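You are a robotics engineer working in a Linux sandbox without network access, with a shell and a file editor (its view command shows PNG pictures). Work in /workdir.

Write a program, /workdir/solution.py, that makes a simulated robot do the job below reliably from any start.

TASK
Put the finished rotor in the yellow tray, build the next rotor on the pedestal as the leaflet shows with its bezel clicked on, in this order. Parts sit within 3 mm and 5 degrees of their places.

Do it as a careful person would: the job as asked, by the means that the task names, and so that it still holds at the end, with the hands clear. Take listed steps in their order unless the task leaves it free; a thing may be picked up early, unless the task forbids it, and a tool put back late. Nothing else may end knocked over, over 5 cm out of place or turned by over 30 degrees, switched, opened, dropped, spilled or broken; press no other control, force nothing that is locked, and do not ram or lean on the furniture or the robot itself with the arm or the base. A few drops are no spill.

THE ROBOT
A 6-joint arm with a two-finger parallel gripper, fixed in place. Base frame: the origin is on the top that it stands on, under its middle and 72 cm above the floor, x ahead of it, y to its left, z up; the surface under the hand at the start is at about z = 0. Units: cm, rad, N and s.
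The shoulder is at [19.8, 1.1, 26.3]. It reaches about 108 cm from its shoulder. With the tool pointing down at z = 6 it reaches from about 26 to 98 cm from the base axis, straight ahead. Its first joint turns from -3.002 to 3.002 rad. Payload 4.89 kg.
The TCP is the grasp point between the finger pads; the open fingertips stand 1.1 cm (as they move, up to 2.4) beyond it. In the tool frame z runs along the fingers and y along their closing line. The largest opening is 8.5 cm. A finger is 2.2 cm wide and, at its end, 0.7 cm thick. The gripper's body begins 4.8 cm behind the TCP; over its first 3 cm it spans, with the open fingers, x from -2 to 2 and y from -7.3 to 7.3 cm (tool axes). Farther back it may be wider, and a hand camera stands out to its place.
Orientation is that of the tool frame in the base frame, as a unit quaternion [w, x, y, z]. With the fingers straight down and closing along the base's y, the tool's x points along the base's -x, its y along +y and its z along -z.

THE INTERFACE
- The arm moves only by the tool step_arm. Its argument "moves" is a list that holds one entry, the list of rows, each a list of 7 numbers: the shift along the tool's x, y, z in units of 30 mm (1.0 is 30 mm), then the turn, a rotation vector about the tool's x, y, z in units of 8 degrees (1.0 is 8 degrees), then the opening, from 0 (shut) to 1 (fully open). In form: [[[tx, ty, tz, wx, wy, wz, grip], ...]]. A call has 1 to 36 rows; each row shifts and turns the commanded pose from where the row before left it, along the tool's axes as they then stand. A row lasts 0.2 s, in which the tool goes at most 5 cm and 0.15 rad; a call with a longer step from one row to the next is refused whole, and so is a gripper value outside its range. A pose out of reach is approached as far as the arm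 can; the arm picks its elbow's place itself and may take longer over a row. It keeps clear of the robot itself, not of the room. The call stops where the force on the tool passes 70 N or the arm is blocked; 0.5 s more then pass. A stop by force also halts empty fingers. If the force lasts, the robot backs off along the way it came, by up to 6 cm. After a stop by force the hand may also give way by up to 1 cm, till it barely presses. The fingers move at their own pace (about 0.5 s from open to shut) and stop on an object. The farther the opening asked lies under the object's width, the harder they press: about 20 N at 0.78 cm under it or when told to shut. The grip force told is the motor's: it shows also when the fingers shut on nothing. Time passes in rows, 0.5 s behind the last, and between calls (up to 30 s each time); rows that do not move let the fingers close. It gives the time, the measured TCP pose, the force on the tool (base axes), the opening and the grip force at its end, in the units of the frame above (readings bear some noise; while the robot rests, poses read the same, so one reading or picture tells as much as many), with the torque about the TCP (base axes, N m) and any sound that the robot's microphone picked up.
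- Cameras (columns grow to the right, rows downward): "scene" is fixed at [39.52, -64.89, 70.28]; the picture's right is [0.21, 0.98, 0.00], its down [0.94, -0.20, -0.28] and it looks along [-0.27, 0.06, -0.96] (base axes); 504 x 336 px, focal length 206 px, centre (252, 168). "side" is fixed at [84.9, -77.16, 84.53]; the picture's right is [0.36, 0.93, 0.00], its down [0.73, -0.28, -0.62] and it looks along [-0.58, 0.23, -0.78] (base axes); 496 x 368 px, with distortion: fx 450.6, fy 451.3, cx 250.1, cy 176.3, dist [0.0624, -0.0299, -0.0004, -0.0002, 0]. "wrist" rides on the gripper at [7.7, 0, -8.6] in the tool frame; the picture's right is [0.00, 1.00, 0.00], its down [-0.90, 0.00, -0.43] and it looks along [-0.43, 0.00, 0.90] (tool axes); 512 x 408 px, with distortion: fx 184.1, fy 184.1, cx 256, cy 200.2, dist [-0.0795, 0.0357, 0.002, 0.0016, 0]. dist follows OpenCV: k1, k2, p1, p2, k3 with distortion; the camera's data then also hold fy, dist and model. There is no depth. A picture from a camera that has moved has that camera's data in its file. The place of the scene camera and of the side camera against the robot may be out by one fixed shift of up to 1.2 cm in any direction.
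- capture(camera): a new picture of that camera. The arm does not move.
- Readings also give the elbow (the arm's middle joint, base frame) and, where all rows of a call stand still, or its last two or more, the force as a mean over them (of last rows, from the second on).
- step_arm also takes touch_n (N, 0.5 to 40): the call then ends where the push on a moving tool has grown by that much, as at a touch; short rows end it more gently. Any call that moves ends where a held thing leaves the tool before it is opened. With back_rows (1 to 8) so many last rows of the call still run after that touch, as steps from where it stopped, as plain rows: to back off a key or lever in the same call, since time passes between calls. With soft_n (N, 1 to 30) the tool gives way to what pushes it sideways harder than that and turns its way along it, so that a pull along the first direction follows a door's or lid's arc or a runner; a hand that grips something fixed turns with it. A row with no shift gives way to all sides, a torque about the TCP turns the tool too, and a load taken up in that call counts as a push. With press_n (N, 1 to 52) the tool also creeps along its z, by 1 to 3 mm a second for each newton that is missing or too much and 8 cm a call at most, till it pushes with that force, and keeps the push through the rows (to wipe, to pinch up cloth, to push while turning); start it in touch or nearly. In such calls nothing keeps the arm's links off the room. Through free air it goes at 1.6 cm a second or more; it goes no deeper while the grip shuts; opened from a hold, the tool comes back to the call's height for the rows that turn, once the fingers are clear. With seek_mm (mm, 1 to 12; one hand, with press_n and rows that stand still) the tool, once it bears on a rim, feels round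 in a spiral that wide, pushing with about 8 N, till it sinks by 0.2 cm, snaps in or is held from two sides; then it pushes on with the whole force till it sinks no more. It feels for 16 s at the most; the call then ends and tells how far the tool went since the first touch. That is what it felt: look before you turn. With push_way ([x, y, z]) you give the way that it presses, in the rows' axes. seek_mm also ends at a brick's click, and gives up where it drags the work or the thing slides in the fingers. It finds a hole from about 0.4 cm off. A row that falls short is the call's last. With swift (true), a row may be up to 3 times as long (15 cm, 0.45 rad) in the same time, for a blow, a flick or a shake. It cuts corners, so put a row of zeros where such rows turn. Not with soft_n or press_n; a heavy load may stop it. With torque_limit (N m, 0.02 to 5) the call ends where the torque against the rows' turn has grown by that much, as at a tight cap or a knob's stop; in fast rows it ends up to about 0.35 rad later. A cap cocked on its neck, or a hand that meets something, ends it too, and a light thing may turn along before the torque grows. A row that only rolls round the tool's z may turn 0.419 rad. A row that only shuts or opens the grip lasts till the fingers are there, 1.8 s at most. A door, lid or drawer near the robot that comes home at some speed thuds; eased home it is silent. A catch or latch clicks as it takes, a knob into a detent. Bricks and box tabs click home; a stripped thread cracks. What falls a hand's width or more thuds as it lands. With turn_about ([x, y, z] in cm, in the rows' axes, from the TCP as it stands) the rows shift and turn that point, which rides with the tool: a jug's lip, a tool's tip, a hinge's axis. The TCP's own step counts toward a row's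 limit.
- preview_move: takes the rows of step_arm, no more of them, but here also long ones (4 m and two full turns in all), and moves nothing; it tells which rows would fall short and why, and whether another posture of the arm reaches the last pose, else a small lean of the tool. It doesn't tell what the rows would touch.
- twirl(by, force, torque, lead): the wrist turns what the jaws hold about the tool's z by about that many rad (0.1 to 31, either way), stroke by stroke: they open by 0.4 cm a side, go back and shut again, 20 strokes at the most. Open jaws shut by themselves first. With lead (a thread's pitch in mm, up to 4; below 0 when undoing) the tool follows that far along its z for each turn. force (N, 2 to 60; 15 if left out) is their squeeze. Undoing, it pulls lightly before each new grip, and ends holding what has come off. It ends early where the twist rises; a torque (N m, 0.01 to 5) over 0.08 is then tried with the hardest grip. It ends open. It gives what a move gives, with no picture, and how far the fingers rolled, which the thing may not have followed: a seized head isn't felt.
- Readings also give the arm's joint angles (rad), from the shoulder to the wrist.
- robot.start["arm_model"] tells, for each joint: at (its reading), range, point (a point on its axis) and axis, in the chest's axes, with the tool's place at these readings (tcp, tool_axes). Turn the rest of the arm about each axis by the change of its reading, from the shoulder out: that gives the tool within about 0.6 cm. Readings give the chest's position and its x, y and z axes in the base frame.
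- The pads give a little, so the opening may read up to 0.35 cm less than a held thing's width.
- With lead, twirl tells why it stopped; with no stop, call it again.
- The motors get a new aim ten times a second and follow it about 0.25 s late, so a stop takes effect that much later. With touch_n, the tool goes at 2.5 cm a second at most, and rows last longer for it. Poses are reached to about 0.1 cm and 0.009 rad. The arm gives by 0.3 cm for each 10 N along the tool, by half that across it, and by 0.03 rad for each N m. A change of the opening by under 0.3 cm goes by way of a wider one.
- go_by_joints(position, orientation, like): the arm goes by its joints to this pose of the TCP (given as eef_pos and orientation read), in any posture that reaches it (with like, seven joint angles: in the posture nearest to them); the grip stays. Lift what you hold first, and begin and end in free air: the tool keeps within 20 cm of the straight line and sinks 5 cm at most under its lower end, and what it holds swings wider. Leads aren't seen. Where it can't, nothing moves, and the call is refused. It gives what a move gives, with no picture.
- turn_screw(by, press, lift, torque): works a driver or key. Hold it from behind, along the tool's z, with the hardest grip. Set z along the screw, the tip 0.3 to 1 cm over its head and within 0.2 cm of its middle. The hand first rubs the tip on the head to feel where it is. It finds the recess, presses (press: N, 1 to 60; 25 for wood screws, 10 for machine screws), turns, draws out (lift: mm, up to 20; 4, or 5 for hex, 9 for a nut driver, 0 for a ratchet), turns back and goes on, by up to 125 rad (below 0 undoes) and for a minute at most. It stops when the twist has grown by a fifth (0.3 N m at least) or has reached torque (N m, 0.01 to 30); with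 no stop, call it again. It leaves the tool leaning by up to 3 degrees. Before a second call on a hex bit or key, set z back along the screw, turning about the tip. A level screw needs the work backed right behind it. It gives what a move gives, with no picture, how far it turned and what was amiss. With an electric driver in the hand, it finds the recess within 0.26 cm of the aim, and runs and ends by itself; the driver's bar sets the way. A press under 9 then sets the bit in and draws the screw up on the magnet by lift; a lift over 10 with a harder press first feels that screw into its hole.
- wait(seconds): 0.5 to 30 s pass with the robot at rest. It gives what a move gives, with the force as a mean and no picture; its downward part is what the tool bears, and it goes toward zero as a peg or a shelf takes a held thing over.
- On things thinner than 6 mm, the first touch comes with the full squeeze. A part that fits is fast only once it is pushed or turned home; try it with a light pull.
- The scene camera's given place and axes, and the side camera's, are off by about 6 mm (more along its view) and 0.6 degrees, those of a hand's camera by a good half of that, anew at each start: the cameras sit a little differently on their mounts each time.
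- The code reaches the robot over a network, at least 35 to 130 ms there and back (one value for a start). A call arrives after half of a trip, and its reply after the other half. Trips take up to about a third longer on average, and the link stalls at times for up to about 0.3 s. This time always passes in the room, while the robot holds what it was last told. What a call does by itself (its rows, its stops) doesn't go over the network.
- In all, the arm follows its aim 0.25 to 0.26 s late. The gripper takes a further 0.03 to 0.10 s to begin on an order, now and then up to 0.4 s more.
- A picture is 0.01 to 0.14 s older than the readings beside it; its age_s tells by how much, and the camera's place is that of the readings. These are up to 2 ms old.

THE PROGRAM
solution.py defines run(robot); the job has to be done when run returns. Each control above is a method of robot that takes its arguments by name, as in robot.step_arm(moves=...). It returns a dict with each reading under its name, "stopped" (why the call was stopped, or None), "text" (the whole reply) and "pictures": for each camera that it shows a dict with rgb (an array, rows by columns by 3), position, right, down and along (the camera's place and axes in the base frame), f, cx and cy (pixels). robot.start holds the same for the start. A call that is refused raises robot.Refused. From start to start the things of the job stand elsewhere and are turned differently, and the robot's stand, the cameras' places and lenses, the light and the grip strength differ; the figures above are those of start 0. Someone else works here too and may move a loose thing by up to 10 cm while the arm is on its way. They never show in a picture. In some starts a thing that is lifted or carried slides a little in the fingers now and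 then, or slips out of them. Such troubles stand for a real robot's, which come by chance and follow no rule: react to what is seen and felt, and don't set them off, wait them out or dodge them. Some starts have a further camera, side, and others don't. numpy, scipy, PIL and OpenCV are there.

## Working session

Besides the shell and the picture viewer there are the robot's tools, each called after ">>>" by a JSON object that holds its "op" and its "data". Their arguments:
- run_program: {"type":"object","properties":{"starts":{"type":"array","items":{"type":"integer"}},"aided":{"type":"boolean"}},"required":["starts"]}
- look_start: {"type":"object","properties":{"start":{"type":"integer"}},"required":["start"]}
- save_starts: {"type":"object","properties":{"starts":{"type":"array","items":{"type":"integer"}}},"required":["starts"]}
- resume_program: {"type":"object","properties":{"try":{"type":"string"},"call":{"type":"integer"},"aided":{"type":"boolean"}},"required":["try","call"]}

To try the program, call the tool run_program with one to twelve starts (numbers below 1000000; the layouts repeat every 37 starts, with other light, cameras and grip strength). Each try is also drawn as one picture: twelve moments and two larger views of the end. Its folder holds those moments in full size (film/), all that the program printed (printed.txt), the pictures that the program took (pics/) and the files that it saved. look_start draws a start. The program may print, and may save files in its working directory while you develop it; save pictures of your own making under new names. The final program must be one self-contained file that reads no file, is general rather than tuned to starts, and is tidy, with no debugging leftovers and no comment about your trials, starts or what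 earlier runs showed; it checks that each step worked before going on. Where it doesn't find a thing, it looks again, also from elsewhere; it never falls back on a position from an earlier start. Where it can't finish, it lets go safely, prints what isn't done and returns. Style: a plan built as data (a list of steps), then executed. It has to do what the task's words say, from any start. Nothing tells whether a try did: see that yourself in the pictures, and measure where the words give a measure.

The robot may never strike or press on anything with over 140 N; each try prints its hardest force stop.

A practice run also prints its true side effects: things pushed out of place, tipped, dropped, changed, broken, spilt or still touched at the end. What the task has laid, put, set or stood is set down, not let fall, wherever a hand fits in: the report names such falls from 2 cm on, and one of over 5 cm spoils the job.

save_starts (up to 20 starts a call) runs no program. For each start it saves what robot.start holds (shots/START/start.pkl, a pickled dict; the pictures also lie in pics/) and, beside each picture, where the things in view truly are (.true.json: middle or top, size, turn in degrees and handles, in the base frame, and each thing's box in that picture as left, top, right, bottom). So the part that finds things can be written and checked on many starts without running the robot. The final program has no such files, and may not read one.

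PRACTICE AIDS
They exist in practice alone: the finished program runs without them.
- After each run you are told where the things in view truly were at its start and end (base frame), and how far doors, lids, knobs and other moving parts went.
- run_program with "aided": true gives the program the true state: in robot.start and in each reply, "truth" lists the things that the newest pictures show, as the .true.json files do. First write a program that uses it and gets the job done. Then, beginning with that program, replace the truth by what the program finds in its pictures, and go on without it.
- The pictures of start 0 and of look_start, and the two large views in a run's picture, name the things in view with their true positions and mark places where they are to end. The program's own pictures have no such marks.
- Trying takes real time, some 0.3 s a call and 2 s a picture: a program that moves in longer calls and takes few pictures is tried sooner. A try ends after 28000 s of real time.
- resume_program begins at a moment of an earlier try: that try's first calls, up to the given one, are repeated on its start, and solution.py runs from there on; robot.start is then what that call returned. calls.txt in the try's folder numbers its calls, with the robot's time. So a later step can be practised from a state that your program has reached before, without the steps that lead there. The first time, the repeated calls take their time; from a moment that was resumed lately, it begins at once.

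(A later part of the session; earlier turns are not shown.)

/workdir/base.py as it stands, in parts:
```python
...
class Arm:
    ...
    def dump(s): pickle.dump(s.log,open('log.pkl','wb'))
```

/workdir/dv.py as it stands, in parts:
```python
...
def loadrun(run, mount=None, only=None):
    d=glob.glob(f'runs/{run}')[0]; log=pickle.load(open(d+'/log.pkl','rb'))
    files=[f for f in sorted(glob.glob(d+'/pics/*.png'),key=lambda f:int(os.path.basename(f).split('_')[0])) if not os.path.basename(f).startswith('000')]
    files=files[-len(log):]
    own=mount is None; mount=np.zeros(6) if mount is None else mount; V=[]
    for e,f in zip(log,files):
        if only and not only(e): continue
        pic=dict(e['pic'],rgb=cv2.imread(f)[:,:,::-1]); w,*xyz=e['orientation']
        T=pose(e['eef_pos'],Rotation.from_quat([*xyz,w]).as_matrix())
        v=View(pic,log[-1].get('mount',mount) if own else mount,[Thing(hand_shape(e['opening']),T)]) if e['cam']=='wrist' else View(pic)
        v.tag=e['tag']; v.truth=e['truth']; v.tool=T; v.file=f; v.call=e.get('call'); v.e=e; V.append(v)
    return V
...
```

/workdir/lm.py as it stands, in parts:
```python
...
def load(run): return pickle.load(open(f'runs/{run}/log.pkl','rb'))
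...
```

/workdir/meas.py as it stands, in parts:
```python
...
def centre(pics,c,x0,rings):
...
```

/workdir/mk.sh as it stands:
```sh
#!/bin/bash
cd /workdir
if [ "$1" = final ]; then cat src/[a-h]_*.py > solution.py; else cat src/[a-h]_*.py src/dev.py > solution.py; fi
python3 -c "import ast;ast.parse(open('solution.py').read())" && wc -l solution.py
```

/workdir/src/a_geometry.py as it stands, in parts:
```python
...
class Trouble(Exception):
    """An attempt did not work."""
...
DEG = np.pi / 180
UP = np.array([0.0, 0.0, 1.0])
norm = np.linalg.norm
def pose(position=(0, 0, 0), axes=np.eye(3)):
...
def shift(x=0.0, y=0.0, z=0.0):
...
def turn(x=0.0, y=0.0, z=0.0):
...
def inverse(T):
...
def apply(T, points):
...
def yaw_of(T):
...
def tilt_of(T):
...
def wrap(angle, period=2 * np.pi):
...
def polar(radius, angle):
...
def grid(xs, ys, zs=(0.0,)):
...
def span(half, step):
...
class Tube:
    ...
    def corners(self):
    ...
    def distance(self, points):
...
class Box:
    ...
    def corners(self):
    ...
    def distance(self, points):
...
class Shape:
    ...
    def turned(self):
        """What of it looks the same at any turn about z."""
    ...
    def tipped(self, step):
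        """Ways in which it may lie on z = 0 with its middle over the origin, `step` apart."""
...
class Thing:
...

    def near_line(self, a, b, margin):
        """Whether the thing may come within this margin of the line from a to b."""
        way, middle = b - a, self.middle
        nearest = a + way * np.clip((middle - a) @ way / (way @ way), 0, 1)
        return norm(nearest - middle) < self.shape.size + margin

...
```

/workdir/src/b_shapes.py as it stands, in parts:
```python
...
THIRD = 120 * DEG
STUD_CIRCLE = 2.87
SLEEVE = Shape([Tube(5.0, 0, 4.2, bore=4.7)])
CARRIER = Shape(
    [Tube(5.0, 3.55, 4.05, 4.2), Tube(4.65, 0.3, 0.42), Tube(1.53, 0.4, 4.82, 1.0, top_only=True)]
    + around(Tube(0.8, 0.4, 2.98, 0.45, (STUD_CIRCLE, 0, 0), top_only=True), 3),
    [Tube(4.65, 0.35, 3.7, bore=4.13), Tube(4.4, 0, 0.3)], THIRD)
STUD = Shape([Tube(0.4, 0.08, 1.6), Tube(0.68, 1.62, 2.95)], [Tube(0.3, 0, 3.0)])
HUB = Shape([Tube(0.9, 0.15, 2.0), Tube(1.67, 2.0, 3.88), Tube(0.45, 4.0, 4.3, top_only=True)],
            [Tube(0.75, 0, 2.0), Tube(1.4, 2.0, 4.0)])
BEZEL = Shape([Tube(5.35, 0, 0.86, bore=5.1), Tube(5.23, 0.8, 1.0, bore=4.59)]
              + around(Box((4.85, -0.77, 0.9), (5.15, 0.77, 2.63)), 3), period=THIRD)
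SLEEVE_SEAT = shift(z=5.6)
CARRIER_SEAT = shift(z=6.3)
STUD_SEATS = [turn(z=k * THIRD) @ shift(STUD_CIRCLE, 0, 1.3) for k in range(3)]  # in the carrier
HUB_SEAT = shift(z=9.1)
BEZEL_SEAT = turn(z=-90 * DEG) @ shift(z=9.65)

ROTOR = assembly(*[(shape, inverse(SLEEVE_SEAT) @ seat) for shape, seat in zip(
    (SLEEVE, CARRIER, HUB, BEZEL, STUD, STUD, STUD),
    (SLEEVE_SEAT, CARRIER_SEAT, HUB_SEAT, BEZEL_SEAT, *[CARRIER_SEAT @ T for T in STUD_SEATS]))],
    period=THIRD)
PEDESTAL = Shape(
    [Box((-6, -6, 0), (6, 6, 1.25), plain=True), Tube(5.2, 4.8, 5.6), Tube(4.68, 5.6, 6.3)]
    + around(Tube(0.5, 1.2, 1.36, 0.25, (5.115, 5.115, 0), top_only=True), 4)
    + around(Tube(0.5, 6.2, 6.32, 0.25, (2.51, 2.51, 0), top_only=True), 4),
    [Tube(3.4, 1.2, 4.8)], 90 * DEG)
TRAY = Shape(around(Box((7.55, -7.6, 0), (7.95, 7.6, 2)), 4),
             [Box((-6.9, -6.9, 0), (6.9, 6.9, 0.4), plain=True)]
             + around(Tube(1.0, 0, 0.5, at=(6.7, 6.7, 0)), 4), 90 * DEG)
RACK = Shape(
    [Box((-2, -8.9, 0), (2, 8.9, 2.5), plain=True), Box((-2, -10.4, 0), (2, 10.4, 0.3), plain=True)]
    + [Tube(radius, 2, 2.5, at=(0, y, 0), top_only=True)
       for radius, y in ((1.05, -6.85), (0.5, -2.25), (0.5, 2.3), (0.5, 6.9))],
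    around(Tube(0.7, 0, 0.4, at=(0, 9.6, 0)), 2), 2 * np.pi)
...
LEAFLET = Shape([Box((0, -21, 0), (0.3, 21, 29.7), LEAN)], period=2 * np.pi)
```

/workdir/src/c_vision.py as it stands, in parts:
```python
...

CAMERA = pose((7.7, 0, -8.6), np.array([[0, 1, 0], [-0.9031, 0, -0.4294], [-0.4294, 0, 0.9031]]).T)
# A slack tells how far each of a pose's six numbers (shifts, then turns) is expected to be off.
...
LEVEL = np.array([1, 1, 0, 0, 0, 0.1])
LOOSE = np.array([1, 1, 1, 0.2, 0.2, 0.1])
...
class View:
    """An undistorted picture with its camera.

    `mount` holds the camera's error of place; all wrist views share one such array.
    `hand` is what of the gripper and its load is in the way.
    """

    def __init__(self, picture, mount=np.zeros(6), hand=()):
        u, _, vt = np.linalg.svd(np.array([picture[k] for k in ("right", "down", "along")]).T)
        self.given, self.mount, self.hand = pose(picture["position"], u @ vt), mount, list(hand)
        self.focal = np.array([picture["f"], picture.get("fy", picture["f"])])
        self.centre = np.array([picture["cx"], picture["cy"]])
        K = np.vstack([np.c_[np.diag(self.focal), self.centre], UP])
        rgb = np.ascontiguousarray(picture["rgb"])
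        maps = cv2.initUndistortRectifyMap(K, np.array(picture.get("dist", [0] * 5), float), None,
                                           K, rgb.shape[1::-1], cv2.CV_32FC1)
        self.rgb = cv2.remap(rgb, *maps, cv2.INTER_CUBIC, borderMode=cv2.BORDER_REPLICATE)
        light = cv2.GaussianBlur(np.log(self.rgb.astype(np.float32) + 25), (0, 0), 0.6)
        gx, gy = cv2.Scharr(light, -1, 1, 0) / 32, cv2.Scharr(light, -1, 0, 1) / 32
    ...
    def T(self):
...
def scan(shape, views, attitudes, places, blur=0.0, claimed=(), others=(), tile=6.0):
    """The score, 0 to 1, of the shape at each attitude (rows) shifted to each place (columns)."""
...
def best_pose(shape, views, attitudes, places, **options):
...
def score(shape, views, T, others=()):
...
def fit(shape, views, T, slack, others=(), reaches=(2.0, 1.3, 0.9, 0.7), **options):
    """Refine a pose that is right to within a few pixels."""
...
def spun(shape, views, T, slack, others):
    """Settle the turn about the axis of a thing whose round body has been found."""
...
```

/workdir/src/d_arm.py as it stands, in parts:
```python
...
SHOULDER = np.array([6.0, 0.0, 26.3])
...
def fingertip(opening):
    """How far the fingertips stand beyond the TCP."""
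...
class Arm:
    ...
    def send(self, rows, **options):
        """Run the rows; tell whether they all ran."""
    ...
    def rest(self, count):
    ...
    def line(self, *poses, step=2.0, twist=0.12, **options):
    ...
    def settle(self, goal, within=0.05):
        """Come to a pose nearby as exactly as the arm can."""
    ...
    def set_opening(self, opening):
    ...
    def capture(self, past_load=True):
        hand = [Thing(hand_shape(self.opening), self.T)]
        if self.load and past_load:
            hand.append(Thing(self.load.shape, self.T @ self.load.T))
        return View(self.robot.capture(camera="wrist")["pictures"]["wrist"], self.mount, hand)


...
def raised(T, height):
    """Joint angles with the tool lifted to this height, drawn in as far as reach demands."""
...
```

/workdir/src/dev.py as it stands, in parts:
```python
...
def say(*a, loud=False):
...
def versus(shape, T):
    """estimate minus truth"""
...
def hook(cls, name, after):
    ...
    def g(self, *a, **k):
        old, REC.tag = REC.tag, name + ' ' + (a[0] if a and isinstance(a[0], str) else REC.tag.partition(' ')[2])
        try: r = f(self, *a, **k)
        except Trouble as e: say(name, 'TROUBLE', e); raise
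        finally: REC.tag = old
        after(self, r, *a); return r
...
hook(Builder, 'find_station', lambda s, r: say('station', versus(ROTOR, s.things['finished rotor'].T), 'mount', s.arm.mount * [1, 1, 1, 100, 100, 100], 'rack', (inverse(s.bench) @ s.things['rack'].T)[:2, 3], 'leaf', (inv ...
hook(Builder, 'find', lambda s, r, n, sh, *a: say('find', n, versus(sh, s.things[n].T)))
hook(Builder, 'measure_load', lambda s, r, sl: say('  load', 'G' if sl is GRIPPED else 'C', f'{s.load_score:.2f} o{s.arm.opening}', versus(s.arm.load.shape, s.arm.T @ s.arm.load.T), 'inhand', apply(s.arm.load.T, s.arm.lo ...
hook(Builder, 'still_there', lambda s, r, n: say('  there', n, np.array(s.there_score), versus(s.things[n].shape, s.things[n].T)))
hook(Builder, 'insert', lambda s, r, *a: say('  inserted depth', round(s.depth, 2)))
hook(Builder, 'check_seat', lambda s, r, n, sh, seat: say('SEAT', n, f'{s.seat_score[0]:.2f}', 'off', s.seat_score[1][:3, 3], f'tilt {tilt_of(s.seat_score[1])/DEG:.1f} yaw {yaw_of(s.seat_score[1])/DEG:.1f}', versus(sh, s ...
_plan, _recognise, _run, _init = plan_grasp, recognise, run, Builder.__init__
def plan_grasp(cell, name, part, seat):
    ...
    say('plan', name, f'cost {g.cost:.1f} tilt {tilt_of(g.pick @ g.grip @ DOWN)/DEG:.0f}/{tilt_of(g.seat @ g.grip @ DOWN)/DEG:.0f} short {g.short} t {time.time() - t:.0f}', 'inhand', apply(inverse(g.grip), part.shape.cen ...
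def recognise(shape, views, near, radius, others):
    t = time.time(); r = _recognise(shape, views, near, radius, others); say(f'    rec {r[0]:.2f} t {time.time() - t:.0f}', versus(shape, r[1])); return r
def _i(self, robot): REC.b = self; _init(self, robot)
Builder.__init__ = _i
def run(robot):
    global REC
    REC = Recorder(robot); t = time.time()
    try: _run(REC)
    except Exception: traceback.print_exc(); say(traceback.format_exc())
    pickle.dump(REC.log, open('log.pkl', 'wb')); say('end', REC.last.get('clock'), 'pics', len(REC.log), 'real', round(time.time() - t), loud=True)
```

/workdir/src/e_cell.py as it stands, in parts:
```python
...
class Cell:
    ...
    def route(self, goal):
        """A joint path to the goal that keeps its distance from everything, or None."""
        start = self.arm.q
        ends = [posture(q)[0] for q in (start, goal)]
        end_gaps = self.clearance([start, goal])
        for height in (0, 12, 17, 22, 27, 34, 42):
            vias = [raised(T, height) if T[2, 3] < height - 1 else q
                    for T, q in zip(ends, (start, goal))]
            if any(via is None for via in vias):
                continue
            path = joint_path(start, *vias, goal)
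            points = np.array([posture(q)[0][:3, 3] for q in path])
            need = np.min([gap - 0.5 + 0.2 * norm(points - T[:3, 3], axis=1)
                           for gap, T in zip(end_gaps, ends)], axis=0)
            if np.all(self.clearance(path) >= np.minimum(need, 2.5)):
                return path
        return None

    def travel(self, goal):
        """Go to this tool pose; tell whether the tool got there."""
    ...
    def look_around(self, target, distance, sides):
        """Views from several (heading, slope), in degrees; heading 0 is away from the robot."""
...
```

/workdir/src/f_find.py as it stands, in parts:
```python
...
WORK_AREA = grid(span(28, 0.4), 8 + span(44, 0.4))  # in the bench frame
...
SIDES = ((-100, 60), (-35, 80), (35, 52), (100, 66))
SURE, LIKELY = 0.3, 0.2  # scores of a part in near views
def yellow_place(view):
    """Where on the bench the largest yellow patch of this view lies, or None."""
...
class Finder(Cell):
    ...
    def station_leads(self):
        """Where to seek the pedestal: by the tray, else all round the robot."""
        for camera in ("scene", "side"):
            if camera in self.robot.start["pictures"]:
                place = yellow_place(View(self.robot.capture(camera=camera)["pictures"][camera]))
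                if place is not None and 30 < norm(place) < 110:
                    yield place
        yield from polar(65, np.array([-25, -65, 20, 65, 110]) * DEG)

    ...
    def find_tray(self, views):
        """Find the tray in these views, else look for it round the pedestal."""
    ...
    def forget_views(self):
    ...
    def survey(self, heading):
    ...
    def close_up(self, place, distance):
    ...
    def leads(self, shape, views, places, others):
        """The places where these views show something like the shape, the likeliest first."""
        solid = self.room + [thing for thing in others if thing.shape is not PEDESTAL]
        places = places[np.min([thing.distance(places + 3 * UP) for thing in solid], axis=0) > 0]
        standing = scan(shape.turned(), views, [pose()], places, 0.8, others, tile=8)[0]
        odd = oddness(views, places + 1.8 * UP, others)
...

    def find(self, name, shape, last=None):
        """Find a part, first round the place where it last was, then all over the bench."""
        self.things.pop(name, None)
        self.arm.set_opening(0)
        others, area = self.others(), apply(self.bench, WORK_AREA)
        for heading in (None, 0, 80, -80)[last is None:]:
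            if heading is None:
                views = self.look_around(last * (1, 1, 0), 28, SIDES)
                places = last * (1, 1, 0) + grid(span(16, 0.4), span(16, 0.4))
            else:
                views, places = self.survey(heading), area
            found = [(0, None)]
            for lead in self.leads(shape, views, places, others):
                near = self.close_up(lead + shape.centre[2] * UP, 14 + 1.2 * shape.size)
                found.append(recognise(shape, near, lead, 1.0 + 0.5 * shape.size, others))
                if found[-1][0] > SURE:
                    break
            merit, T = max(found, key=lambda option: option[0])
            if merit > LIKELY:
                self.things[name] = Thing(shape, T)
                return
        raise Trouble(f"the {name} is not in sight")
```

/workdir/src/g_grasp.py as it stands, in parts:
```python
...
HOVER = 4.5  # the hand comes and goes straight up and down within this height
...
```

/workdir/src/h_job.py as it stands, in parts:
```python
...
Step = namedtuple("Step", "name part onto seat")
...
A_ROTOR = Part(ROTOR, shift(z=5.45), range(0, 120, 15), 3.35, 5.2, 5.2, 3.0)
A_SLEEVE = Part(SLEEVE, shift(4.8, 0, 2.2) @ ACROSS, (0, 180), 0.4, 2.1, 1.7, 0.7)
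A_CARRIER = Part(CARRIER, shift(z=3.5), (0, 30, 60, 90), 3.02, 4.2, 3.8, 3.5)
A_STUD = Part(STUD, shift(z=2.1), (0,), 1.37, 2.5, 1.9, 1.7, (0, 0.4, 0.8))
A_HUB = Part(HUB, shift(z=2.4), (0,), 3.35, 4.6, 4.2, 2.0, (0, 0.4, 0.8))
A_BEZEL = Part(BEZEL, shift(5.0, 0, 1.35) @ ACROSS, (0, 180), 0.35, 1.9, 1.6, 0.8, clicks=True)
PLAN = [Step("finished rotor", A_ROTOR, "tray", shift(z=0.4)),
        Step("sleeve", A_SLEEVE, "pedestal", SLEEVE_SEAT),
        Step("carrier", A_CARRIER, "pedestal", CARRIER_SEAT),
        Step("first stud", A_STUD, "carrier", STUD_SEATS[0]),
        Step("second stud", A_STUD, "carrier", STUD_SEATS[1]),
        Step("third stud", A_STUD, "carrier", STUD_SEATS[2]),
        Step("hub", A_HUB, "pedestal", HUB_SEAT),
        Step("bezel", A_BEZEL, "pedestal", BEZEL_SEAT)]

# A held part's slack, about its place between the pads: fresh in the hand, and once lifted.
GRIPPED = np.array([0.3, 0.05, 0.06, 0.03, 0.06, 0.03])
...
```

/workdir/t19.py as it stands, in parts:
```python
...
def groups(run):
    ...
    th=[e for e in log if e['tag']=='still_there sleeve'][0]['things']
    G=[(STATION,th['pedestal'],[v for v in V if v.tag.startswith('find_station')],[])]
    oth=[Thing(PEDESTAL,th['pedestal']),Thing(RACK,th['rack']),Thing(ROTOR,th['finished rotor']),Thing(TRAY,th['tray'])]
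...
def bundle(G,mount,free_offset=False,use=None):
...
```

```bash
cd /workdir; cat > t20.py <<'EOF'
import sys,pickle,glob,numpy as np
from scipy.spatial.transform import Rotation
np.set_printoptions(suppress=True,precision=3,linewidth=200)
for d in sorted(glob.glob('runs/024*')):
    log=[e for e in pickle.load(open(d+'/log.pkl','rb')) if e['cam']=='wrist']; A=[];b=[];rot=[];B=[]
    for e in log:
        w,*xyz=e['orientation']; R=Rotation.from_quat([*xyz,w]).as_matrix(); p=np.array(e['eef_pos'])
        A.append(np.c_[R,np.eye(3)]); b.append(e['pic']['position']-p)
        C=np.array([e['pic'][k] for k in ('right','down','along')]).T
        rot.append(R@Rotation.from_matrix(R.T@C@np.array([[0, 1, 0], [-0.9031, 0, -0.4294], [-0.4294, 0, 0.9031]])).as_rotvec())
    A=np.vstack(A); b=np.concatenate(b); x=np.linalg.lstsq(A,b,rcond=None)[0]; y=np.linalg.lstsq(A,np.concatenate(rot),rcond=None)[0]
    print(d,x,np.std(A@x-b).round(3),'rot',y*100,(np.std(A@y-np.concatenate(rot))*100).round(3))
EOF
python3 t20.py
```

```text
runs/024_start0 [ 7.669 -0.002 -8.587  0.012 -0.053  0.072] 0.018 rot [-0.012 -0.095  0.041 -0.004  0.076  0.112] 0.083
runs/024_start12 [ 7.679 -0.001 -8.621 -0.059  0.027  0.067] 0.018 rot [-0.002 -0.1    0.026 -0.033  0.145  0.089] 0.083
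runs/024_start5 [ 7.681 -0.004 -8.615  0.066  0.039  0.091] 0.018 rot [-0.    -0.091  0.006  0.138  0.048 -0.069] 0.079
runs/024_start9 [ 7.68  -0.004 -8.625 -0.039 -0.041  0.061] 0.017 rot [-0.007 -0.091  0.004 -0.033  0.086  0.051] 0.085
```

```bash
cd /workdir; python3 - <<'EOF'
s=open('src/c_vision.py').read()
s=s.replace('''    `mount` holds the camera's error of place; all wrist views share one such array.
    `hand` is what of the gripper and its load is in the way.
    """

    def __init__(self, picture, mount=np.zeros(6), hand=()):
        u, _, vt = np.linalg.svd(np.array([picture[k] for k in ("right", "down", "along")]).T)
        self.given, self.mount, self.hand = pose(picture["position"], u @ vt), mount, list(hand)
''','''    `given` is the camera's pose, and `mount` its error; all wrist views share one such array.
    `hand` is what of the gripper and its load is in the way.
    """

    def __init__(self, picture, given, mount=np.zeros(6), hand=()):
        self.given, self.mount, self.hand = given, mount, list(hand)
''')
s=s.replace("CAMERA = pose((7.7, 0, -8.6), np.array([[0, 1, 0], [-0.9031, 0, -0.4294], [-0.4294, 0, 0.9031]]).T)","CAMERA = shift(7.7, 0, -8.6) @ turn(y=-25.47 * DEG) @ turn(z=90 * DEG)  # in the tool frame")
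open('src/c_vision.py','w').write(s)
s=open('src/d_arm.py').read()
s=s.replace('''        return View(self.robot.capture(camera="wrist")["pictures"]["wrist"], self.mount, hand)''','''        picture = self.robot.capture(camera="wrist")["pictures"]["wrist"]
        return View(picture, self.T @ CAMERA, self.mount, hand)''')
open('src/d_arm.py','w').write(s)
s=open('src/f_find.py').read()
s=s.replace('''                place = yellow_place(View(self.robot.capture(camera=camera)["pictures"][camera]))
''','''                picture = self.robot.capture(camera=camera)["pictures"][camera]
                axes = np.transpose([picture[axis] for axis in ("right", "down", "along")])
                place = yellow_place(View(picture, pose(picture["position"], axes)))
''')
open('src/f_find.py','w').write(s)
s=open('dv.py').read()
s=s.replace("v=View(pic,log[-1]","v=View(pic,T@CAMERA,log[-1]").replace("else View(pic)","else View(pic,pose(pic['position'],np.transpose([pic[k] for k in ('right','down','along')])))")
open('dv.py','w').write(s)
EOF
python3 t19.py 024_start0 024_start9 024_start12 024_start5
cat > t21.py <<'EOF'
exec(open('t19.py').read().split("if __name__")[0])
import pickle
PART={'rotor':A_ROTOR,'sleeve':A_SLEEVE,'carrier':A_CARRIER,'stud':A_STUD,'hub':A_HUB,'bezel':A_BEZEL}
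D=[]
for run in sys.argv[1:]:
    V,G=groups(run); mount=V[0].mount; bundle(G[:1],mount)
    pickle.dump(mount,open(f'tmp/mount_{run}.pkl','wb'))
EOF
python3 t21.py 024_start0 024_start9 024_start12 024_start5; grep -v "as much\|the push" runs/024_start12/dev.txt | cut -c1-170 | grep -A14 "plan third" | head -12;  grep -v "as much\|the push" runs/024_start12/dev.txt | cut -c1-170 | grep -A8 "\[507\] plan hub"
```

```text
024_start0 chest [0.01, -0.01, 26.28] mount [-0.358 -0.524 -0.881 -0.371  0.25   0.113] [-0.348 -0.445 -0.903 -0.322  0.221  0.097] res 0.335 mean err [ 0.031 -0.001] [0.032 0.025] [11, 8, 6, 9, 11, 9, 8, 9]
024_start9 chest [0.0, 0.0, 26.3] mount [-0.029  0.209  0.423  0.158  0.86  -0.099] [-0.003  0.274  0.379  0.1    0.715 -0.022] res 0.7 mean err [ 0.017 -0.006] [0.016 0.028] [11, 6, 10, 14, 13, 11, 14, 13]
024_start12 chest [-0.01, 0.01, 26.3] mount [-0.073  0.185 -0.303 -0.101  0.479  0.703] [-0.055  0.22  -0.322 -0.202  0.384  0.752] res 0.28 mean err [ 0.006 -0.012] [0.027 0.03 ] [11, 13, 7, 15, 11, 18, 15, 16]
024_start5 chest [-0.01, 0.02, 26.3] mount [ 0.323 -0.413 -0.607 -0.736  0.221 -0.088] [ 0.289 -0.283 -0.671 -0.588  0.237  0.129] res 1.601 mean err [ 0.013 -0.   ] [0.029 0.046] [11, 10, 12, 6, 23, 13, 23, 17]
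[265] plan third stud cost 3.4 tilt 20/20 short 0.4 t 2 inhand [-0.69  0.    3.49]
[268]   there third stud [0.3  0.03] at [ 65.31 -38.12   1.5 ] err [-0.09 -0.02  0.  ] tilt 0.0/0 dyaw 0.0
[276]   load G 0.07 o1.36 at [ 65.28 -38.3    1.53] err [-0.02 -0.2   0.03] tilt 2.2/3 dyaw 0.0 inhand [-0.54  0.    3.56]
[279]   load C 0.24 o1.36 at [ 65.28 -37.88   6.86] err [-0.12  0.32  0.86] tilt 12.5/3 dyaw 0.0 inhand [-0.67  0.12  2.61]
[281]   load C 0.28 o1.36 at [ 41.02 -25.3   12.58] err [ 0.32 -0.1  -0.32] tilt 1.3/13 dyaw 0.0 inhand [-1.23 -0.01  3.6 ]
[290]   load C 0.26 o1.36 at [ 41.34 -25.28  11.77] err [ 0.34 -0.08 -0.83] tilt 0.4/14 dyaw 0.0 inhand [-1.46  0.    4.01]
[297]   load C 0.31 o1.36 at [ 41.41 -25.46  12.19] err [ 0.31 -0.16 -0.91] tilt 1.0/15 dyaw 0.0 inhand [-1.49 -0.09  4.09]
[302]   load C 0.09 o1.36 at [ 41.55 -25.37  12.48] err [ 0.35 -0.27 -0.72] tilt 1.6/17 dyaw 0.0 inhand [-1.38 -0.11  3.91]
[310]   load C 0.20 o1.36 at [ 41.12 -25.31  12.22] err [ 0.02 -0.01 -0.88] tilt 1.2/15 dyaw 0.0 inhand [-1.5  -0.08  3.98]
[320]   load C 0.04 o1.36 at [ 41.39 -25.05  12.19] err [ 0.49 -0.35 -1.11] tilt 1.0/23 dyaw 0.0 inhand [-1.61 -0.12  4.17]
[323]   inserted depth 0.04
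[333] check_seat TROUBLE it is not seen in its seat
[507] plan hub cost 0.0 tilt 0/0 short 0 t 0 inhand [0.   0.   2.56]
[510]   there hub [0.38 0.02] at [ 40.73 -36.24   2.15] err [-0.07  0.06 -0.05] tilt 0.0/0 dyaw 0.0
[518]   load G 0.18 o3.38 at [ 40.8  -36.26   2.17] err [-0.    0.04 -0.03] tilt 5.0/0 dyaw 0.0 inhand [-0.06 -0.01  2.52]
[521]   load C 0.23 o3.38 at [ 40.71 -36.13   7.02] err [-0.09  0.07  0.32] tilt 3.0/0 dyaw 0.0 inhand [ 0.07 -0.03  2.26]
[523]   load C 0.14 o3.38 at [ 43.63 -26.65  16.29] err [-0.17  0.15  0.49] tilt 0.2/3 dyaw 0.0 inhand [ 0.16 -0.01  2.06]
[529]   load C 0.13 o3.38 at [ 43.84 -26.79  14.92] err [-0.16  0.11  0.62] tilt 1.9/2 dyaw 0.0 inhand [ 0.16 -0.03  1.92]
[538]   load C 0.20 o3.38 at [ 43.96 -26.73  14.46] err [-0.14  0.17  0.36] tilt 3.5/1 dyaw 0.0 inhand [ 0.18 -0.05  2.16]
[549]   load C 0.20 o3.3 at [ 44.13 -26.74  14.61] err [-0.17  0.16  0.31] tilt 1.3/3 dyaw 0.0 inhand [ 0.2  -0.06  2.24]
[555]   load C 0.18 o3.3 at [ 43.79 -26.78  14.83] err [-0.21  0.12  0.33] tilt 1.2/2 dyaw 0.0 inhand [ 0.19 -0.06  2.22]
```

```bash
cd /workdir; cat > t22.py <<'EOF'
exec(open('dv.py').read())
SE=np.array([0.3,0.3,0.3,0,0,0.1])
for run in sys.argv[1:]:
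    mount=pickle.load(open(f'tmp/mount_{run}.pkl','rb'))
    V=loadrun(run,mount,only=lambda e:e['tag'].startswith('check_seat'))
    B=V[0].e['things']['pedestal']; tt=[t for v in V for t in v.truth if 'centre' in t]
    from t22h import station_pose
    SH={st.name:st.part.shape for st in PLAN}; SH.update(pedestal=PEDESTAL,rack=RACK,tray=TRAY,leaflet=LEAFLET)
    for i in range(0,len(V),3):
        vs=V[i:i+3]; name=vs[0].tag[11:]; k=[s.name for s in PLAN].index(name); th={n:Thing(SH[n],T) for n,T in vs[0].e['things'].items()}
        o=f'{run} {name:14s}'
        if 'stud' in name or name=='hub':
            th['carrier'].T=fit(CARRIER,vs,th['carrier'].T,LEVEL,[t for n,t in th.items() if n!='carrier'])
        for st in PLAN[k:k+2]:
            if st.onto not in th: continue
            seat=th[st.onto].T@st.seat if st.name!='hub' else th['carrier'].T@shift(z=2.8); sh=st.part.shape; oth=[t for n,t in th.items() if n!=st.name]
            T=fit(sh,vs,seat,SE,oth); tr=min((t for v in vs for t in v.truth if 'centre' in t and st.name.split()[-1] in t['name']),key=lambda t:norm(t['centre']-apply(T,sh.centre)),default=None)
            o+=f" | {score(sh,vs,T,oth):.2f} off {(T-seat)[:3,3].round(2)}"+(f" err {(apply(T,sh.centre)-tr['centre']).round(2)}" if tr and st.name==name else '')
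        print(o)
EOF
sed -i '/t22h/d' t22.py; python3 t22.py 024_start0 024_start9 024_start12 024_start5
```

```text
024_start0 finished rotor | 0.49 off [ 0.13  0.06 -0.  ] err [ 0.02 -0.03 -0.  ] | 0.10 off [ 0.11 -0.09  0.08]
024_start0 sleeve         | 0.60 off [0.04 0.   0.03] err [-0.03 -0.01  0.03] | 0.18 off [ 0.02  0.01 -0.11]
024_start0 carrier        | 0.63 off [-0.02  0.04 -0.03] err [ 0.02  0.03 -0.02] | 0.07 off [-0.02 -0.09 -0.09]
024_start0 first stud     | 0.69 off [-0.   -0.02  0.01] err [0.05 0.   0.01] | 0.16 off [0.14 0.05 0.13]
024_start0 second stud    | 0.56 off [ 0.06 -0.    0.04] err [ 0.07 -0.05  0.04] | 0.21 off [ 0.06  0.14 -0.01]
024_start0 third stud     | 0.69 off [0.02 0.05 0.02] err [0.02 0.   0.02] | 0.15 off [ 0.03 -0.13  0.14]
024_start0 hub            | 0.39 off [ 0.03  0.01 -0.02] err [-0.02  0.05 -0.07] | 0.14 off [-0.03  0.    0.39]
024_start0 bezel          | 0.50 off [0.05 0.03 0.02] err [-0.02  0.02 -0.01]
024_start9 finished rotor | 0.45 off [0.08 0.03 0.  ] err [-0.01  0.    0.  ] | 0.02 off [ 0.04  0.06 -0.05]
024_start9 sleeve         | 0.55 off [ 0.11  0.04 -0.03] err [-0.06 -0.   -0.03] | 0.17 off [ 0.04  0.02 -0.21]
024_start9 carrier        | 0.62 off [ 0.15 -0.   -0.03] err [-0.01 -0.04 -0.02] | 0.11 off [-0.04 -0.04 -0.16]
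024_start9 first stud     | 0.54 off [-0.03 -0.03  0.05] err [ 0.03 -0.    0.05] | 0.19 off [-0.09  0.    0.02]
024_start9 second stud    | 0.54 off [0.03 0.   0.03] err [-0.02  0.03  0.03] | 0.17 off [-0.04  0.17 -0.  ]
024_start9 third stud     | 0.17 off [ 0.28 -0.13 -0.29] err [ 0.89 -0.27 -1.59] | 0.13 off [-0.01  0.    0.32]
024_start12 finished rotor | 0.46 off [ 0.16 -0.07  0.01] err [-0.   -0.02  0.01] | 0.12 off [0.16 0.1  0.13]
024_start12 sleeve         | 0.57 off [ 0.13 -0.02  0.03] err [0.04 0.01 0.03] | 0.16 off [ 0.1  -0.02 -0.28]
024_start12 carrier        | 0.60 off [ 0.07 -0.08  0.01] err [-0.02  0.04  0.02] | 0.10 off [-0.05 -0.01 -0.18]
024_start12 first stud     | 0.55 off [ 0.   -0.01  0.05] err [-0.04 -0.01  0.05] | 0.12 off [ 0.02  0.03 -0.04]
024_start12 second stud    | 0.64 off [ 0.03 -0.01  0.02] err [-0.01  0.01  0.02] | 0.10 off [ 0.01 -0.   -0.13]
024_start12 third stud     | 0.16 off [-0.12 -0.14  0.15] err [ 0.1   0.23 -1.15] | 0.13 off [ 0.09 -0.08  0.22]
024_start12 third stud     | 0.55 off [-0.04  0.06  0.04] err [0.02 0.04 0.04] | 0.15 off [ 0.1  -0.1   0.19]
024_start12 hub            | 0.38 off [ 0.01 -0.02 -0.05] err [ 0.04  0.06 -0.1 ] | 0.23 off [-0.18  0.15 -0.14]
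024_start12 bezel          | 0.46 off [0.16 0.02 0.03] err [-0.03  0.05 -0.01]
024_start5 finished rotor | 0.47 off [-0.05 -0.15  0.02] err [ 0.04 -0.02  0.02] | 0.02 off [-0.13  0.01 -0.19]
024_start5 sleeve         | 0.55 off [-0.01 -0.1  -0.02] err [-0.06 -0.02 -0.02] | 0.15 off [-0.03 -0.07 -0.11]
024_start5 carrier        | 0.61 off [ 0.03 -0.08 -0.04] err [-0.03  0.   -0.03] | 0.05 off [ 0.03 -0.15  0.02]
024_start5 first stud     | 0.13 off [0.06 0.1  0.23] err [-1.75  0.26  1.73] | 0.12 off [ 0.11  0.04 -0.17]
024_start5 first stud     | 0.63 off [ 0.02 -0.05  0.02] err [-0.04  0.02  0.02] | 0.08 off [ 0.01  0.08 -0.03]
```

```bash
cd /workdir; python3 - <<'EOF'
s=open('src/b_shapes.py').read()
s=s.replace('''STUD_SEATS = [turn(z=k * THIRD) @ shift(STUD_CIRCLE, 0, 1.3) for k in range(3)]  # in the carrier
HUB_SEAT = shift(z=9.1)
BEZEL_SEAT = turn(z=-90 * DEG) @ shift(z=9.65)
''','''BEZEL_SEAT = turn(z=-90 * DEG) @ shift(z=9.65)
# These are given in the carrier's frame.
STUD_SEATS = [turn(z=k * THIRD) @ shift(STUD_CIRCLE, 0, 1.3) for k in range(3)]
HUB_SEAT = shift(z=2.8)
''').replace('''    (SLEEVE, CARRIER, HUB, BEZEL, STUD, STUD, STUD),
    (SLEEVE_SEAT, CARRIER_SEAT, HUB_SEAT, BEZEL_SEAT, *[CARRIER_SEAT @ T for T in STUD_SEATS]))],''','''    (SLEEVE, CARRIER, BEZEL, HUB, STUD, STUD, STUD),
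    (SLEEVE_SEAT, CARRIER_SEAT, BEZEL_SEAT, *CARRIER_SEAT @ [HUB_SEAT, *STUD_SEATS]))],''')
open('src/b_shapes.py','w').write(s)

s=open('src/c_vision.py').read()
i=s.index('def recognise')
s=s[:i]+'''def recognise(shape, views, near, radius, others):
    """The best score and pose of the shape, standing or tipped, on or just above a place."""
    body, step, found = shape.turned(), 0.2 + 0.04 * shape.size, [(0, None)]

    def consider(attitudes, heights, count, slack, bonus):
        places = near + grid(span(radius, step), span(radius, step), heights)
        scores = scan(body, views, attitudes, places, 1.0, others=others, tile=2 * radius + 5)
        finer = grid(span(0.4, 0.1), span(0.4, 0.1), span(0.3 * slack[2], 0.15))
        for row in np.argsort(-scores.max(1))[:count]:
            T = best_pose(body, views, [attitudes[row]], places[scores[row].argmax()] + finer,
                          blur=0.5, others=others)
            T = spun(shape, views, fit(body, views, T, slack, others), slack, others)
            if not any(Thing(shape, T).clashes(other) for other in others):
                found.append((score(shape, views, T, others) + bonus, T))

    consider([pose()], [0], 1, LEVEL, 0.03)
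    if found[-1][0] < 0.33:
        heights = (0, 0.4, 0.8, 1.25, 2.5) + (1.8, 3.1, 3.7) * bool(near[2])
        consider([pose()] + shape.tipped(20 * DEG), heights, 6, LOOSE, 0)
    return max(found, key=lambda option: option[0])


'''
open('src/c_vision.py','w').write(s)

s=open('src/a_geometry.py').read()
s=s.replace('''    def near_line(self''','''    def clashes(self, other):
        """Whether the two would have to share some room."""
        core = np.vstack([(solid.corners() + solid.corners().mean(0)) / 2 if self.shape.size < 3
                          else solid.corners() for solid in self.shape.shown])
        return np.mean(other.distance(apply(self.T, core)) < -0.15) > 0.15

    def near_line(self''')
open('src/a_geometry.py','w').write(s)

s=open('src/e_cell.py').read()
s=s.replace('''        for height in (0, 12, 17, 22, 27, 34, 42):
            vias = [raised(T, height) if T[2, 3] < height - 1 else q
                    for T, q in zip(ends, (start, goal))]
            if any(via is None for via in vias):
                continue
''','''        lifts = [[(T[2, 3], q)] + [(height, raised(T, height)) for height in HEIGHTS if height > T[2, 3] + 1]
                 for T, q in zip(ends, (start, goal))]
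        for _, vias in sorted((zip(*pair) for pair in product(*lifts)), key=None):
            pass
''')
s=s.replace('''        lifts = [[(T[2, 3], q)] + [(height, raised(T, height)) for height in HEIGHTS if height > T[2, 3] + 1]
                 for T, q in zip(ends, (start, goal))]
        for _, vias in sorted((zip(*pair) for pair in product(*lifts)), key=None):
            pass
''','''        lifts = [[(T[2, 3], q)] + [(z, raised(T, z)) for z in (12, 16, 20, 24, 29, 35, 42) if z > T[2, 3] + 1]
                 for T, q in zip(ends, (start, goal))]
        for pair in sorted(product(*lifts), key=lambda pair: pair[0][0] ** 2 + pair[1][0] ** 2):
            vias = [q for _, q in pair]
            if any(via is None for via in vias):
                continue
''')
open('src/e_cell.py','w').write(s)

s=open('src/f_find.py').read()
i=s.index('    def find(self, name')
s=s[:i]+'''    def find(self, name, shape, last=None):
        """Find a part, first round the place where it last was, then all over the bench."""
        self.things.pop(name, None)
        self.arm.set_opening(0)
        others, area = self.others(), apply(self.bench, WORK_AREA)
        for heading in (None, 0, 80, -80)[last is None:]:
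            if heading is None:
                views = self.look_around(last * (1, 1, 0), 28, SIDES)
                leads = self.leads(shape, views, last * (1, 1, 0) + grid(span(16, 0.4), span(16, 0.4)), others)
            else:
                leads = self.leads(shape, self.survey(heading), area, others)
            found = [(0, None)]
            for lead in leads:
                near = self.close_up(lead + shape.centre[2] * UP, 14 + 1.2 * shape.size)
                found.append(recognise(shape, near, lead, 1.0 + 0.5 * shape.size, others))
                if found[-1][0] > SURE:
                    break
            merit, T = max(found, key=lambda option: option[0])
            if merit > LIKELY:
                self.things[name] = Thing(shape, T)
                return
        raise Trouble(f"the {name} is not in sight")

    def find_on_pedestal(self, name, shape, seat):
        """Whether a part has come to lie on the pedestal or on what is built there."""
        self.things.pop(name, None)
        self.arm.set_opening(0)
        floor = apply(self.bench, min(seat[2, 3], 6.7) * UP)
        views = self.look_around(floor + 3 * UP, 18, SIDES)
        merit, T = recognise(shape, views, floor, 4.5, self.others())
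        if merit > SURE:
            self.things[name] = Thing(shape, T)
        return merit > SURE

    def still_there(self, name):
        """Whether a new view shows the thing where it was found."""
        thing, views = self.things[name], [self.arm.capture()]
        places = grid(span(3, 0.1), span(3, 0.1))
        scores = scan(thing.shape, views, [thing.T], places, others=self.others(name), tile=7)[0]
        here = scores[norm(places, axis=1) < 0.25].max()
        self.there_score = here, scores.max()
        return here > max(0.1, 0.7 * scores.max())


'''
s=s.replace('''        solid = self.room + [thing for thing in others if thing.shape is not PEDESTAL]
''','''        solid = self.room + [thing for thing in others if thing.shape is not PEDESTAL]
''')
open('src/f_find.py','w').write(s)

s=open('src/h_job.py').read()
i=s.index("# A held part's slack")
s=s[:i].replace('Step("hub", A_HUB, "pedestal"','Step("hub", A_HUB, "carrier"')+'''# Slacks of a held part about its place between the pads, and of a part in its seat.
CARRIED = np.array([0, 0, 0.4, 0, 0, 0])
BUMPED = np.array([0.1, 0.03, 0.4, 0.02, 0.1, 0.02])
SEATED = np.array([0.3, 0.3, 0.3, 0, 0, 0.1])
# Where a part is tried, about the expected place, until it goes in.
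PROBES = [np.zeros(3)] * 2 + list(polar(0.2, np.array([0, 180, 90, 270]) * DEG))
ATTEMPTS = 6


class Builder(Finder):
    """Carries out the steps of the plan."""

    def __init__(self, robot):
        super().__init__(robot)
        self.last_seen = {}  # where each part was that has to be found anew

    def go(self, tool):
        arrived = self.travel(tool)
        self.check_hold()
        if not arrived:
            raise Trouble("the hand did not get there")

    def check_hold(self):
        """Make sure that what was gripped is still between the fingers."""
        arm = self.arm
        if arm.load and abs(arm.opening - arm.width) > 0.2:
            arm.load = None
            raise Trouble("it is not in the hand")

    def measure_load(self, slack):
        """See how far a part has slid or swung between the pads; the fingers hide a small one."""
        arm, shape = self.arm, self.arm.load.shape
        self.load_score = 0
        if shape.size < 3:
            return
        T, views = arm.T @ arm.load.T, [arm.capture(past_load=False)]
        pads = arm.T @ shift(z=fingertip(arm.width) - 0.5)
        pads = pads @ turn(y=np.arctan2(pads[2, 0], pads[2, 2]))
        swings = [pads @ turn(y=swing) @ inverse(pads) @ T for swing in span(3 * slack[4], 0.03)]
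        slides = grid(span(3 * slack[0], 0.08), [0], span(3 * slack[2], 0.08)) @ pads[:3, :3].T
        T = best_pose(shape, views, swings, slides, blur=0.6)
        T = fit(shape, views, T, slack, reaches=(1.3, 0.9, 0.7), pivot=inverse(T) @ pads)
        self.load_score = score(shape, views, T)
        if score(shape, views, T) > 0.12:
            arm.load.T = inverse(arm.T) @ T

    def pick(self, name, part, grasp):
        arm, tool = self.arm, grasp.pick @ grasp.grip
        arm.set_opening(part.opening)
        self.go(shift(z=HOVER) @ tool)
        if not self.still_there(name):
            raise Trouble("it is no longer where it was")
        arm.settle(shift(z=HOVER) @ tool, 0.1)
        arm.line(shift(z=0.3) @ tool, step=0.45, touch_n=6)
        if arm.T[2, 3] > tool[2, 3] + 0.6:
            raise Trouble("something is in the fingers' way")
        arm.settle(tool)
        self.forget_views()
        arm.set_opening(0)
        offset = apply(inverse(tool), arm.T[:3, 3]) * (1, 0, 1)
        arm.load, arm.width = Thing(part.shape, shift(*-offset) @ inverse(grasp.grip)), part.width
        arm.heard = ""
        del self.things[name]
        self.check_hold()
        arm.line(shift(z=1) @ tool, step=0.4)
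        arm.line(shift(z=HOVER) @ tool, step=1.2)
        self.check_hold()

    def lower(self, height, touch):
        """Go straight down to this height; tell whether nothing was touched."""
        arm = self.arm
        free = height > arm.T[2, 3] or arm.line(shift(z=height - arm.T[2, 3]) @ arm.T,
                                                 step=0.15, touch_n=touch)
        self.check_hold()
        return free

    def insert(self, part, seat, short):
        """Lower the held part until it is `short` of its seat; where it meets a rim, try again."""
        arm = self.arm
        self.go(shift(z=part.entry + 3) @ seat @ inverse(arm.load.T))
        for count, probe in enumerate(PROBES):
            self.measure_load(BUMPED if count else CARRIED)
            tool = shift(*probe) @ seat @ inverse(arm.load.T)
            arm.line(shift(z=part.entry + 1) @ tool, step=1.0)
            arm.settle(shift(z=part.entry + 1) @ tool, 0.08)
            if self.lower(tool[2, 3] + part.entry + 0.15, 3):
                arm.settle(shift(z=part.entry + 0.15) @ tool)
            self.aimed = (arm.T - tool)[:3, 3]
            for touch in (3, 6):
                self.lower(tool[2, 3] + (short or -0.25), touch)
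                above = arm.T[2, 3] - tool[2, 3] - short
                if above < 0.15:
                    break
            self.depth = (arm.T - tool)[:3, 3], count
            if above < max(0.4, (part.entry - short) / 2):
                return
            arm.line(shift(z=part.entry + 2) @ tool, step=1.0)
            self.check_hold()
        raise Trouble("it does not go in")

    def click(self):
        """Press the held part down until it is heard to click."""
        arm = self.arm
        for force in (8, 12, 16, 22):
            if "snap" not in arm.heard:
                arm.send(arm.rest(8), press_n=force, push_way=(-arm.T[2, :3]).tolist())
        arm.line(shift(z=0.02) @ arm.T)
        if "snap" not in arm.heard:
            raise Trouble("it does not click")

    def let_go(self, opening):
        arm = self.arm
        arm.set_opening(opening)
        arm.load = None
        arm.line(shift(z=2.5) @ arm.T, step=0.8)
        arm.line(shift(z=2.0) @ arm.T)

    def give_up(self, name, part, grasp):
        """Put a part that is still held back where it came from; note where to seek it."""
        arm = self.arm
        self.things.pop(name, None)
        if arm.load:
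            arm.line(shift(z=part.entry + 1) @ arm.T, step=1.0)
            if self.travel(shift(z=HOVER) @ grasp.pick @ grasp.grip):
                arm.settle(shift(z=HOVER) @ grasp.pick @ grasp.grip)
            arm.line(shift(z=2.4 - arm.T[2, 3]) @ arm.T, step=0.25, touch_n=4)
        self.last_seen[name] = apply(arm.T, 2 * UP)
        self.let_go(max(part.release, arm.opening))
        self.forget_views()

    def move(self, name, part, seat, onto=None):
        """Take the part from where it lies to the seat; if that fails, let go of it safely."""
        arm, grasp = self.arm, plan_grasp(self, name, part, seat)
        try:
            self.pick(name, part, grasp)
            if onto == "tray":
                grasp = grasp._replace(seat=self.follow_tray(grasp.seat))
            self.insert(part, grasp.seat, grasp.short)
            if part.clicks:
                self.click()
            if onto == "carrier":
                self.true_up_carrier()
        except Trouble:
            self.give_up(name, part, grasp)
            raise
        self.let_go(part.release)

    def follow_tray(self, seat):
        """Go over a seat in the tray; if the tray has been moved, the seat goes with it."""
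        before = self.things["tray"].T
        self.go(shift(z=7) @ seat @ inverse(self.arm.load.T))
        if not self.still_there("tray"):
            self.find_tray(self.look_around(before[:3, 3], 34, SIDES[1:3]))
        return shift(*(self.things["tray"].T - before)[:3, 3]) @ seat

    def true_up_carrier(self):
        """Turn the carrier square to the bench by the part that is held in it."""
        carrier = self.things["carrier"]
        askew = wrap(yaw_of(carrier.T) - yaw_of(self.bench @ CARRIER_SEAT), THIRD)
        if abs(askew) > 1.5 * DEG:
            square = carrier.T @ turn(z=-askew)
            self.arm.line(square @ inverse(carrier.T) @ self.arm.T, step=0.1)
            carrier.T = square

    def seat_of(self, step):
        return self.things[step.onto].T @ step.seat

    def inspect(self, step):
        """Look at the part in its seat and note its pose, or that it has to be sought."""
        shape, holder, seat = step.part.shape, self.things[step.onto], self.seat_of(step)
        self.things[step.name] = Thing(shape, seat)
        self.arm.set_opening(0)
        views = self.look_around(apply(seat, shape.centre), 17, ((-90, 62), (0, 70), (90, 62)))
        if step.onto == "carrier":
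            holder.T = fit(CARRIER, views, holder.T, LEVEL, self.others(step.onto))
        others = self.others(step.name)
        T = spun(shape, views, fit(shape.turned(), views, self.seat_of(step), SEATED, others), SEATED, others)
        self.things[step.name].T = T
        self.seat_score = score(shape, views, T, others), inverse(self.seat_of(step)) @ T
        if score(shape, views, T, others) < SURE:
            self.last_seen[step.name] = self.things.pop(step.name).middle
            raise Trouble("it is not seen in its seat")

    def is_seated(self, step):
        part, off = step.part, inverse(self.seat_of(step)) @ self.things[step.name].T
        return (norm(off[:2, 3]) < (2 if step.onto == "tray" else 0.3) and abs(off[2, 3]) < 0.25
                and tilt_of(off) < 8 * DEG and (not part.clicks or "snap" in self.arm.heard)
                and (step.onto == "tray" or not part.shape.period
                     or abs(wrap(yaw_of(off), part.shape.period)) < 6 * DEG))

    def free_spot(self, name):
        """A place on the bench with room all round, in easy reach."""
        places = apply(self.bench, WORK_AREA)[::7]
        room = np.min([thing.distance(places + UP, 14.0) for thing in self.room + self.others(name)], 0)
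        reach = norm((places - SHOULDER)[:, :2], axis=1)
        return places[np.argmax(room - 0.3 * np.maximum(abs(reach - 58) - 10, 0)
                                - 0.05 * norm(places - self.things[name].middle, axis=1))]

    def take_stock(self, steps):
        """Find all parts that are still to be fitted, so that the hand can keep clear of them."""
        for step in sorted(steps, key=lambda step: -step.part.shape.size):
            try:
                self.find(step.name, step.part.shape)
            except Trouble:
                continue  # it is sought again when its turn comes

    def attempt(self, step):
        """Bring the step nearer its end; tell whether it is done."""
        name, part = step.name, step.part
        if name not in self.things:
            last = self.last_seen.get(name)
            on_top = last is not None and norm((last - self.bench[:3, 3])[:2]) < 7 and last[2] > 6
            if not (on_top and self.find_on_pedestal(name, part.shape, self.seat_of(step))):
                self.find(name, part.shape, last)
        if tilt_of(self.things[name].T) > 45 * DEG:
            self.last_seen[name] = spot = self.free_spot(name)
            self.move(name, part._replace(entry=0.2, shorts=(0,), clicks=False), shift(*spot))
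            return False
        if not self.is_seated(step):
            self.move(name, part, self.seat_of(step), step.onto)
            self.inspect(step)
        return self.is_seated(step)

    def carry_out(self, step):
        for _ in range(ATTEMPTS):
            try:
                if self.attempt(step):
                    return
            except Trouble as trouble:
                print(f"{step.name}: {trouble}")
        raise Trouble(f"the {step.name} could not be put in place")


'''+s[s.index('def run(robot)'):]
open('src/h_job.py','w').write(s)

s=open('src/dev.py').read()
s=s.replace("'G' if sl is GRIPPED else 'C'","'B' if sl is BUMPED else 'C'")
s=s.replace("say('  inserted depth', round(s.depth, 2))","say('  inserted', s.aimed, *s.depth)")
s=s.replace("hook(Builder, 'check_seat', lambda s, r, n, sh, seat: say('SEAT', n,","hook(Builder, 'find_on_pedestal', lambda s, r, n, *a: say('on pedestal', n, r))\nhook(Builder, 'inspect', lambda s, r, st: say('SEAT', st.name,").replace("versus(sh, s.things[n].T)))\n_plan","versus(st.part.shape, s.things[st.name].T)))\n_plan")
s=s.replace("(a[0] if a and isinstance(a[0], str) else","(a[0] if a and isinstance(a[0], str) else a[0].name if a and isinstance(a[0], Step) else")
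s=s.replace("versus(shape, r[1])); return r","r[1] is not None and versus(shape, r[1])); return r")
open('src/dev.py','w').write(s)
EOF
./mk.sh; python3 -c "
exec(open('dv.py').read())
for n,a in (('sleeve',Thing(SLEEVE,SLEEVE_SEAT)),('carrier',Thing(CARRIER,CARRIER_SEAT)),('stud',Thing(STUD,CARRIER_SEAT@STUD_SEATS[0])),('hub',Thing(HUB,CARRIER_SEAT@HUB_SEAT)),('bezel',Thing(BEZEL,BEZEL_SEAT)),('rotor',Thing(ROTOR,SLEEVE_SEAT))):
    print(n,[bool(a.clashes(b)) for b in (Thing(PEDESTAL,pose()),Thing(SLEEVE,SLEEVE_SEAT),Thing(CARRIER,CARRIER_SEAT),Thing(ROTOR,SLEEVE_SEAT))])
print(Thing(STUD,shift(5.1,5.1,3)@turn(y=2.8)).clashes(Thing(PEDESTAL,pose())),Thing(STUD,shift(5.1,5.1,0)).clashes(Thing(PEDESTAL,pose())))
"
```

```text
1416 solution.py
sleeve [False, False, False, False]
carrier [False, False, False, False]
stud [False, False, False, True]
hub [False, False, False, True]
bezel [False, False, False, False]
rotor [False, False, False, False]
True True
```

```bash
cd /workdir; python3 - <<'EOF'
s=open('src/a_geometry.py').read()
i=s.index("        core = np.vstack([(solid"); j=s.index("    def near_line(self")
s=s[:i]+'''        points = np.random.default_rng(0).uniform(
            self.shape.corners.min(0), self.shape.corners.max(0), (2000, 3))
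        inside = points[self.shape.distance(points) < 0]
        return np.mean(other.distance(apply(self.T, inside), 0.1) < 0) > 0.15

'''+s[j:]
open('src/a_geometry.py','w').write(s)
EOF
./mk.sh; python3 -c "
exec(open('dv.py').read())
for n,a in (('sleeve',Thing(SLEEVE,SLEEVE_SEAT)),('carrier',Thing(CARRIER,CARRIER_SEAT)),('stud',Thing(STUD,CARRIER_SEAT@STUD_SEATS[0])),('hub',Thing(HUB,CARRIER_SEAT@HUB_SEAT)),('bezel',Thing(BEZEL,BEZEL_SEAT)),('rotor',Thing(ROTOR,SLEEVE_SEAT))):
    print(n,[bool(a.clashes(b)) for b in (Thing(PEDESTAL,pose()),Thing(SLEEVE,SLEEVE_SEAT),Thing(CARRIER,CARRIER_SEAT),Thing(ROTOR,SLEEVE_SEAT))])
print(Thing(STUD,shift(5.1,5.1,3)@turn(y=2.8)).clashes(Thing(PEDESTAL,pose())),Thing(STUD,shift(5.1,5.1,0)).clashes(Thing(PEDESTAL,pose())))
"
cat > summ.py <<'EOF'
import sys,glob,re
for run in sys.argv[1:]:
  for d in sorted(glob.glob('runs/'+run),key=lambda d:int(d.split('start')[1])):
    L=open(d+'/dev.txt').read().split('\n'); o=[]
    for l in L:
        if 'TROUBLE' in l or 'Error' in l or 'left the tool' in l or 'on pedestal' in l: o.append(re.sub(r'\s+',' ',l)[:70])
        m=re.search(r'(\[\d+\]).*inserted.* (\d+)$',l)
        if m and int(m[2]): o.append(f'{m[1]} retry{m[2]}')
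    print(d[5:],'recs',sum(' rec ' in l for l in L),'|',' ; '.join(o))
EOF
```

```text
1417 solution.py
sleeve [False, True, False, True]
carrier [False, False, True, True]
stud [False, False, False, True]
hub [False, False, False, True]
bezel [False, False, False, True]
rotor [False, True, True, True]
True True
```

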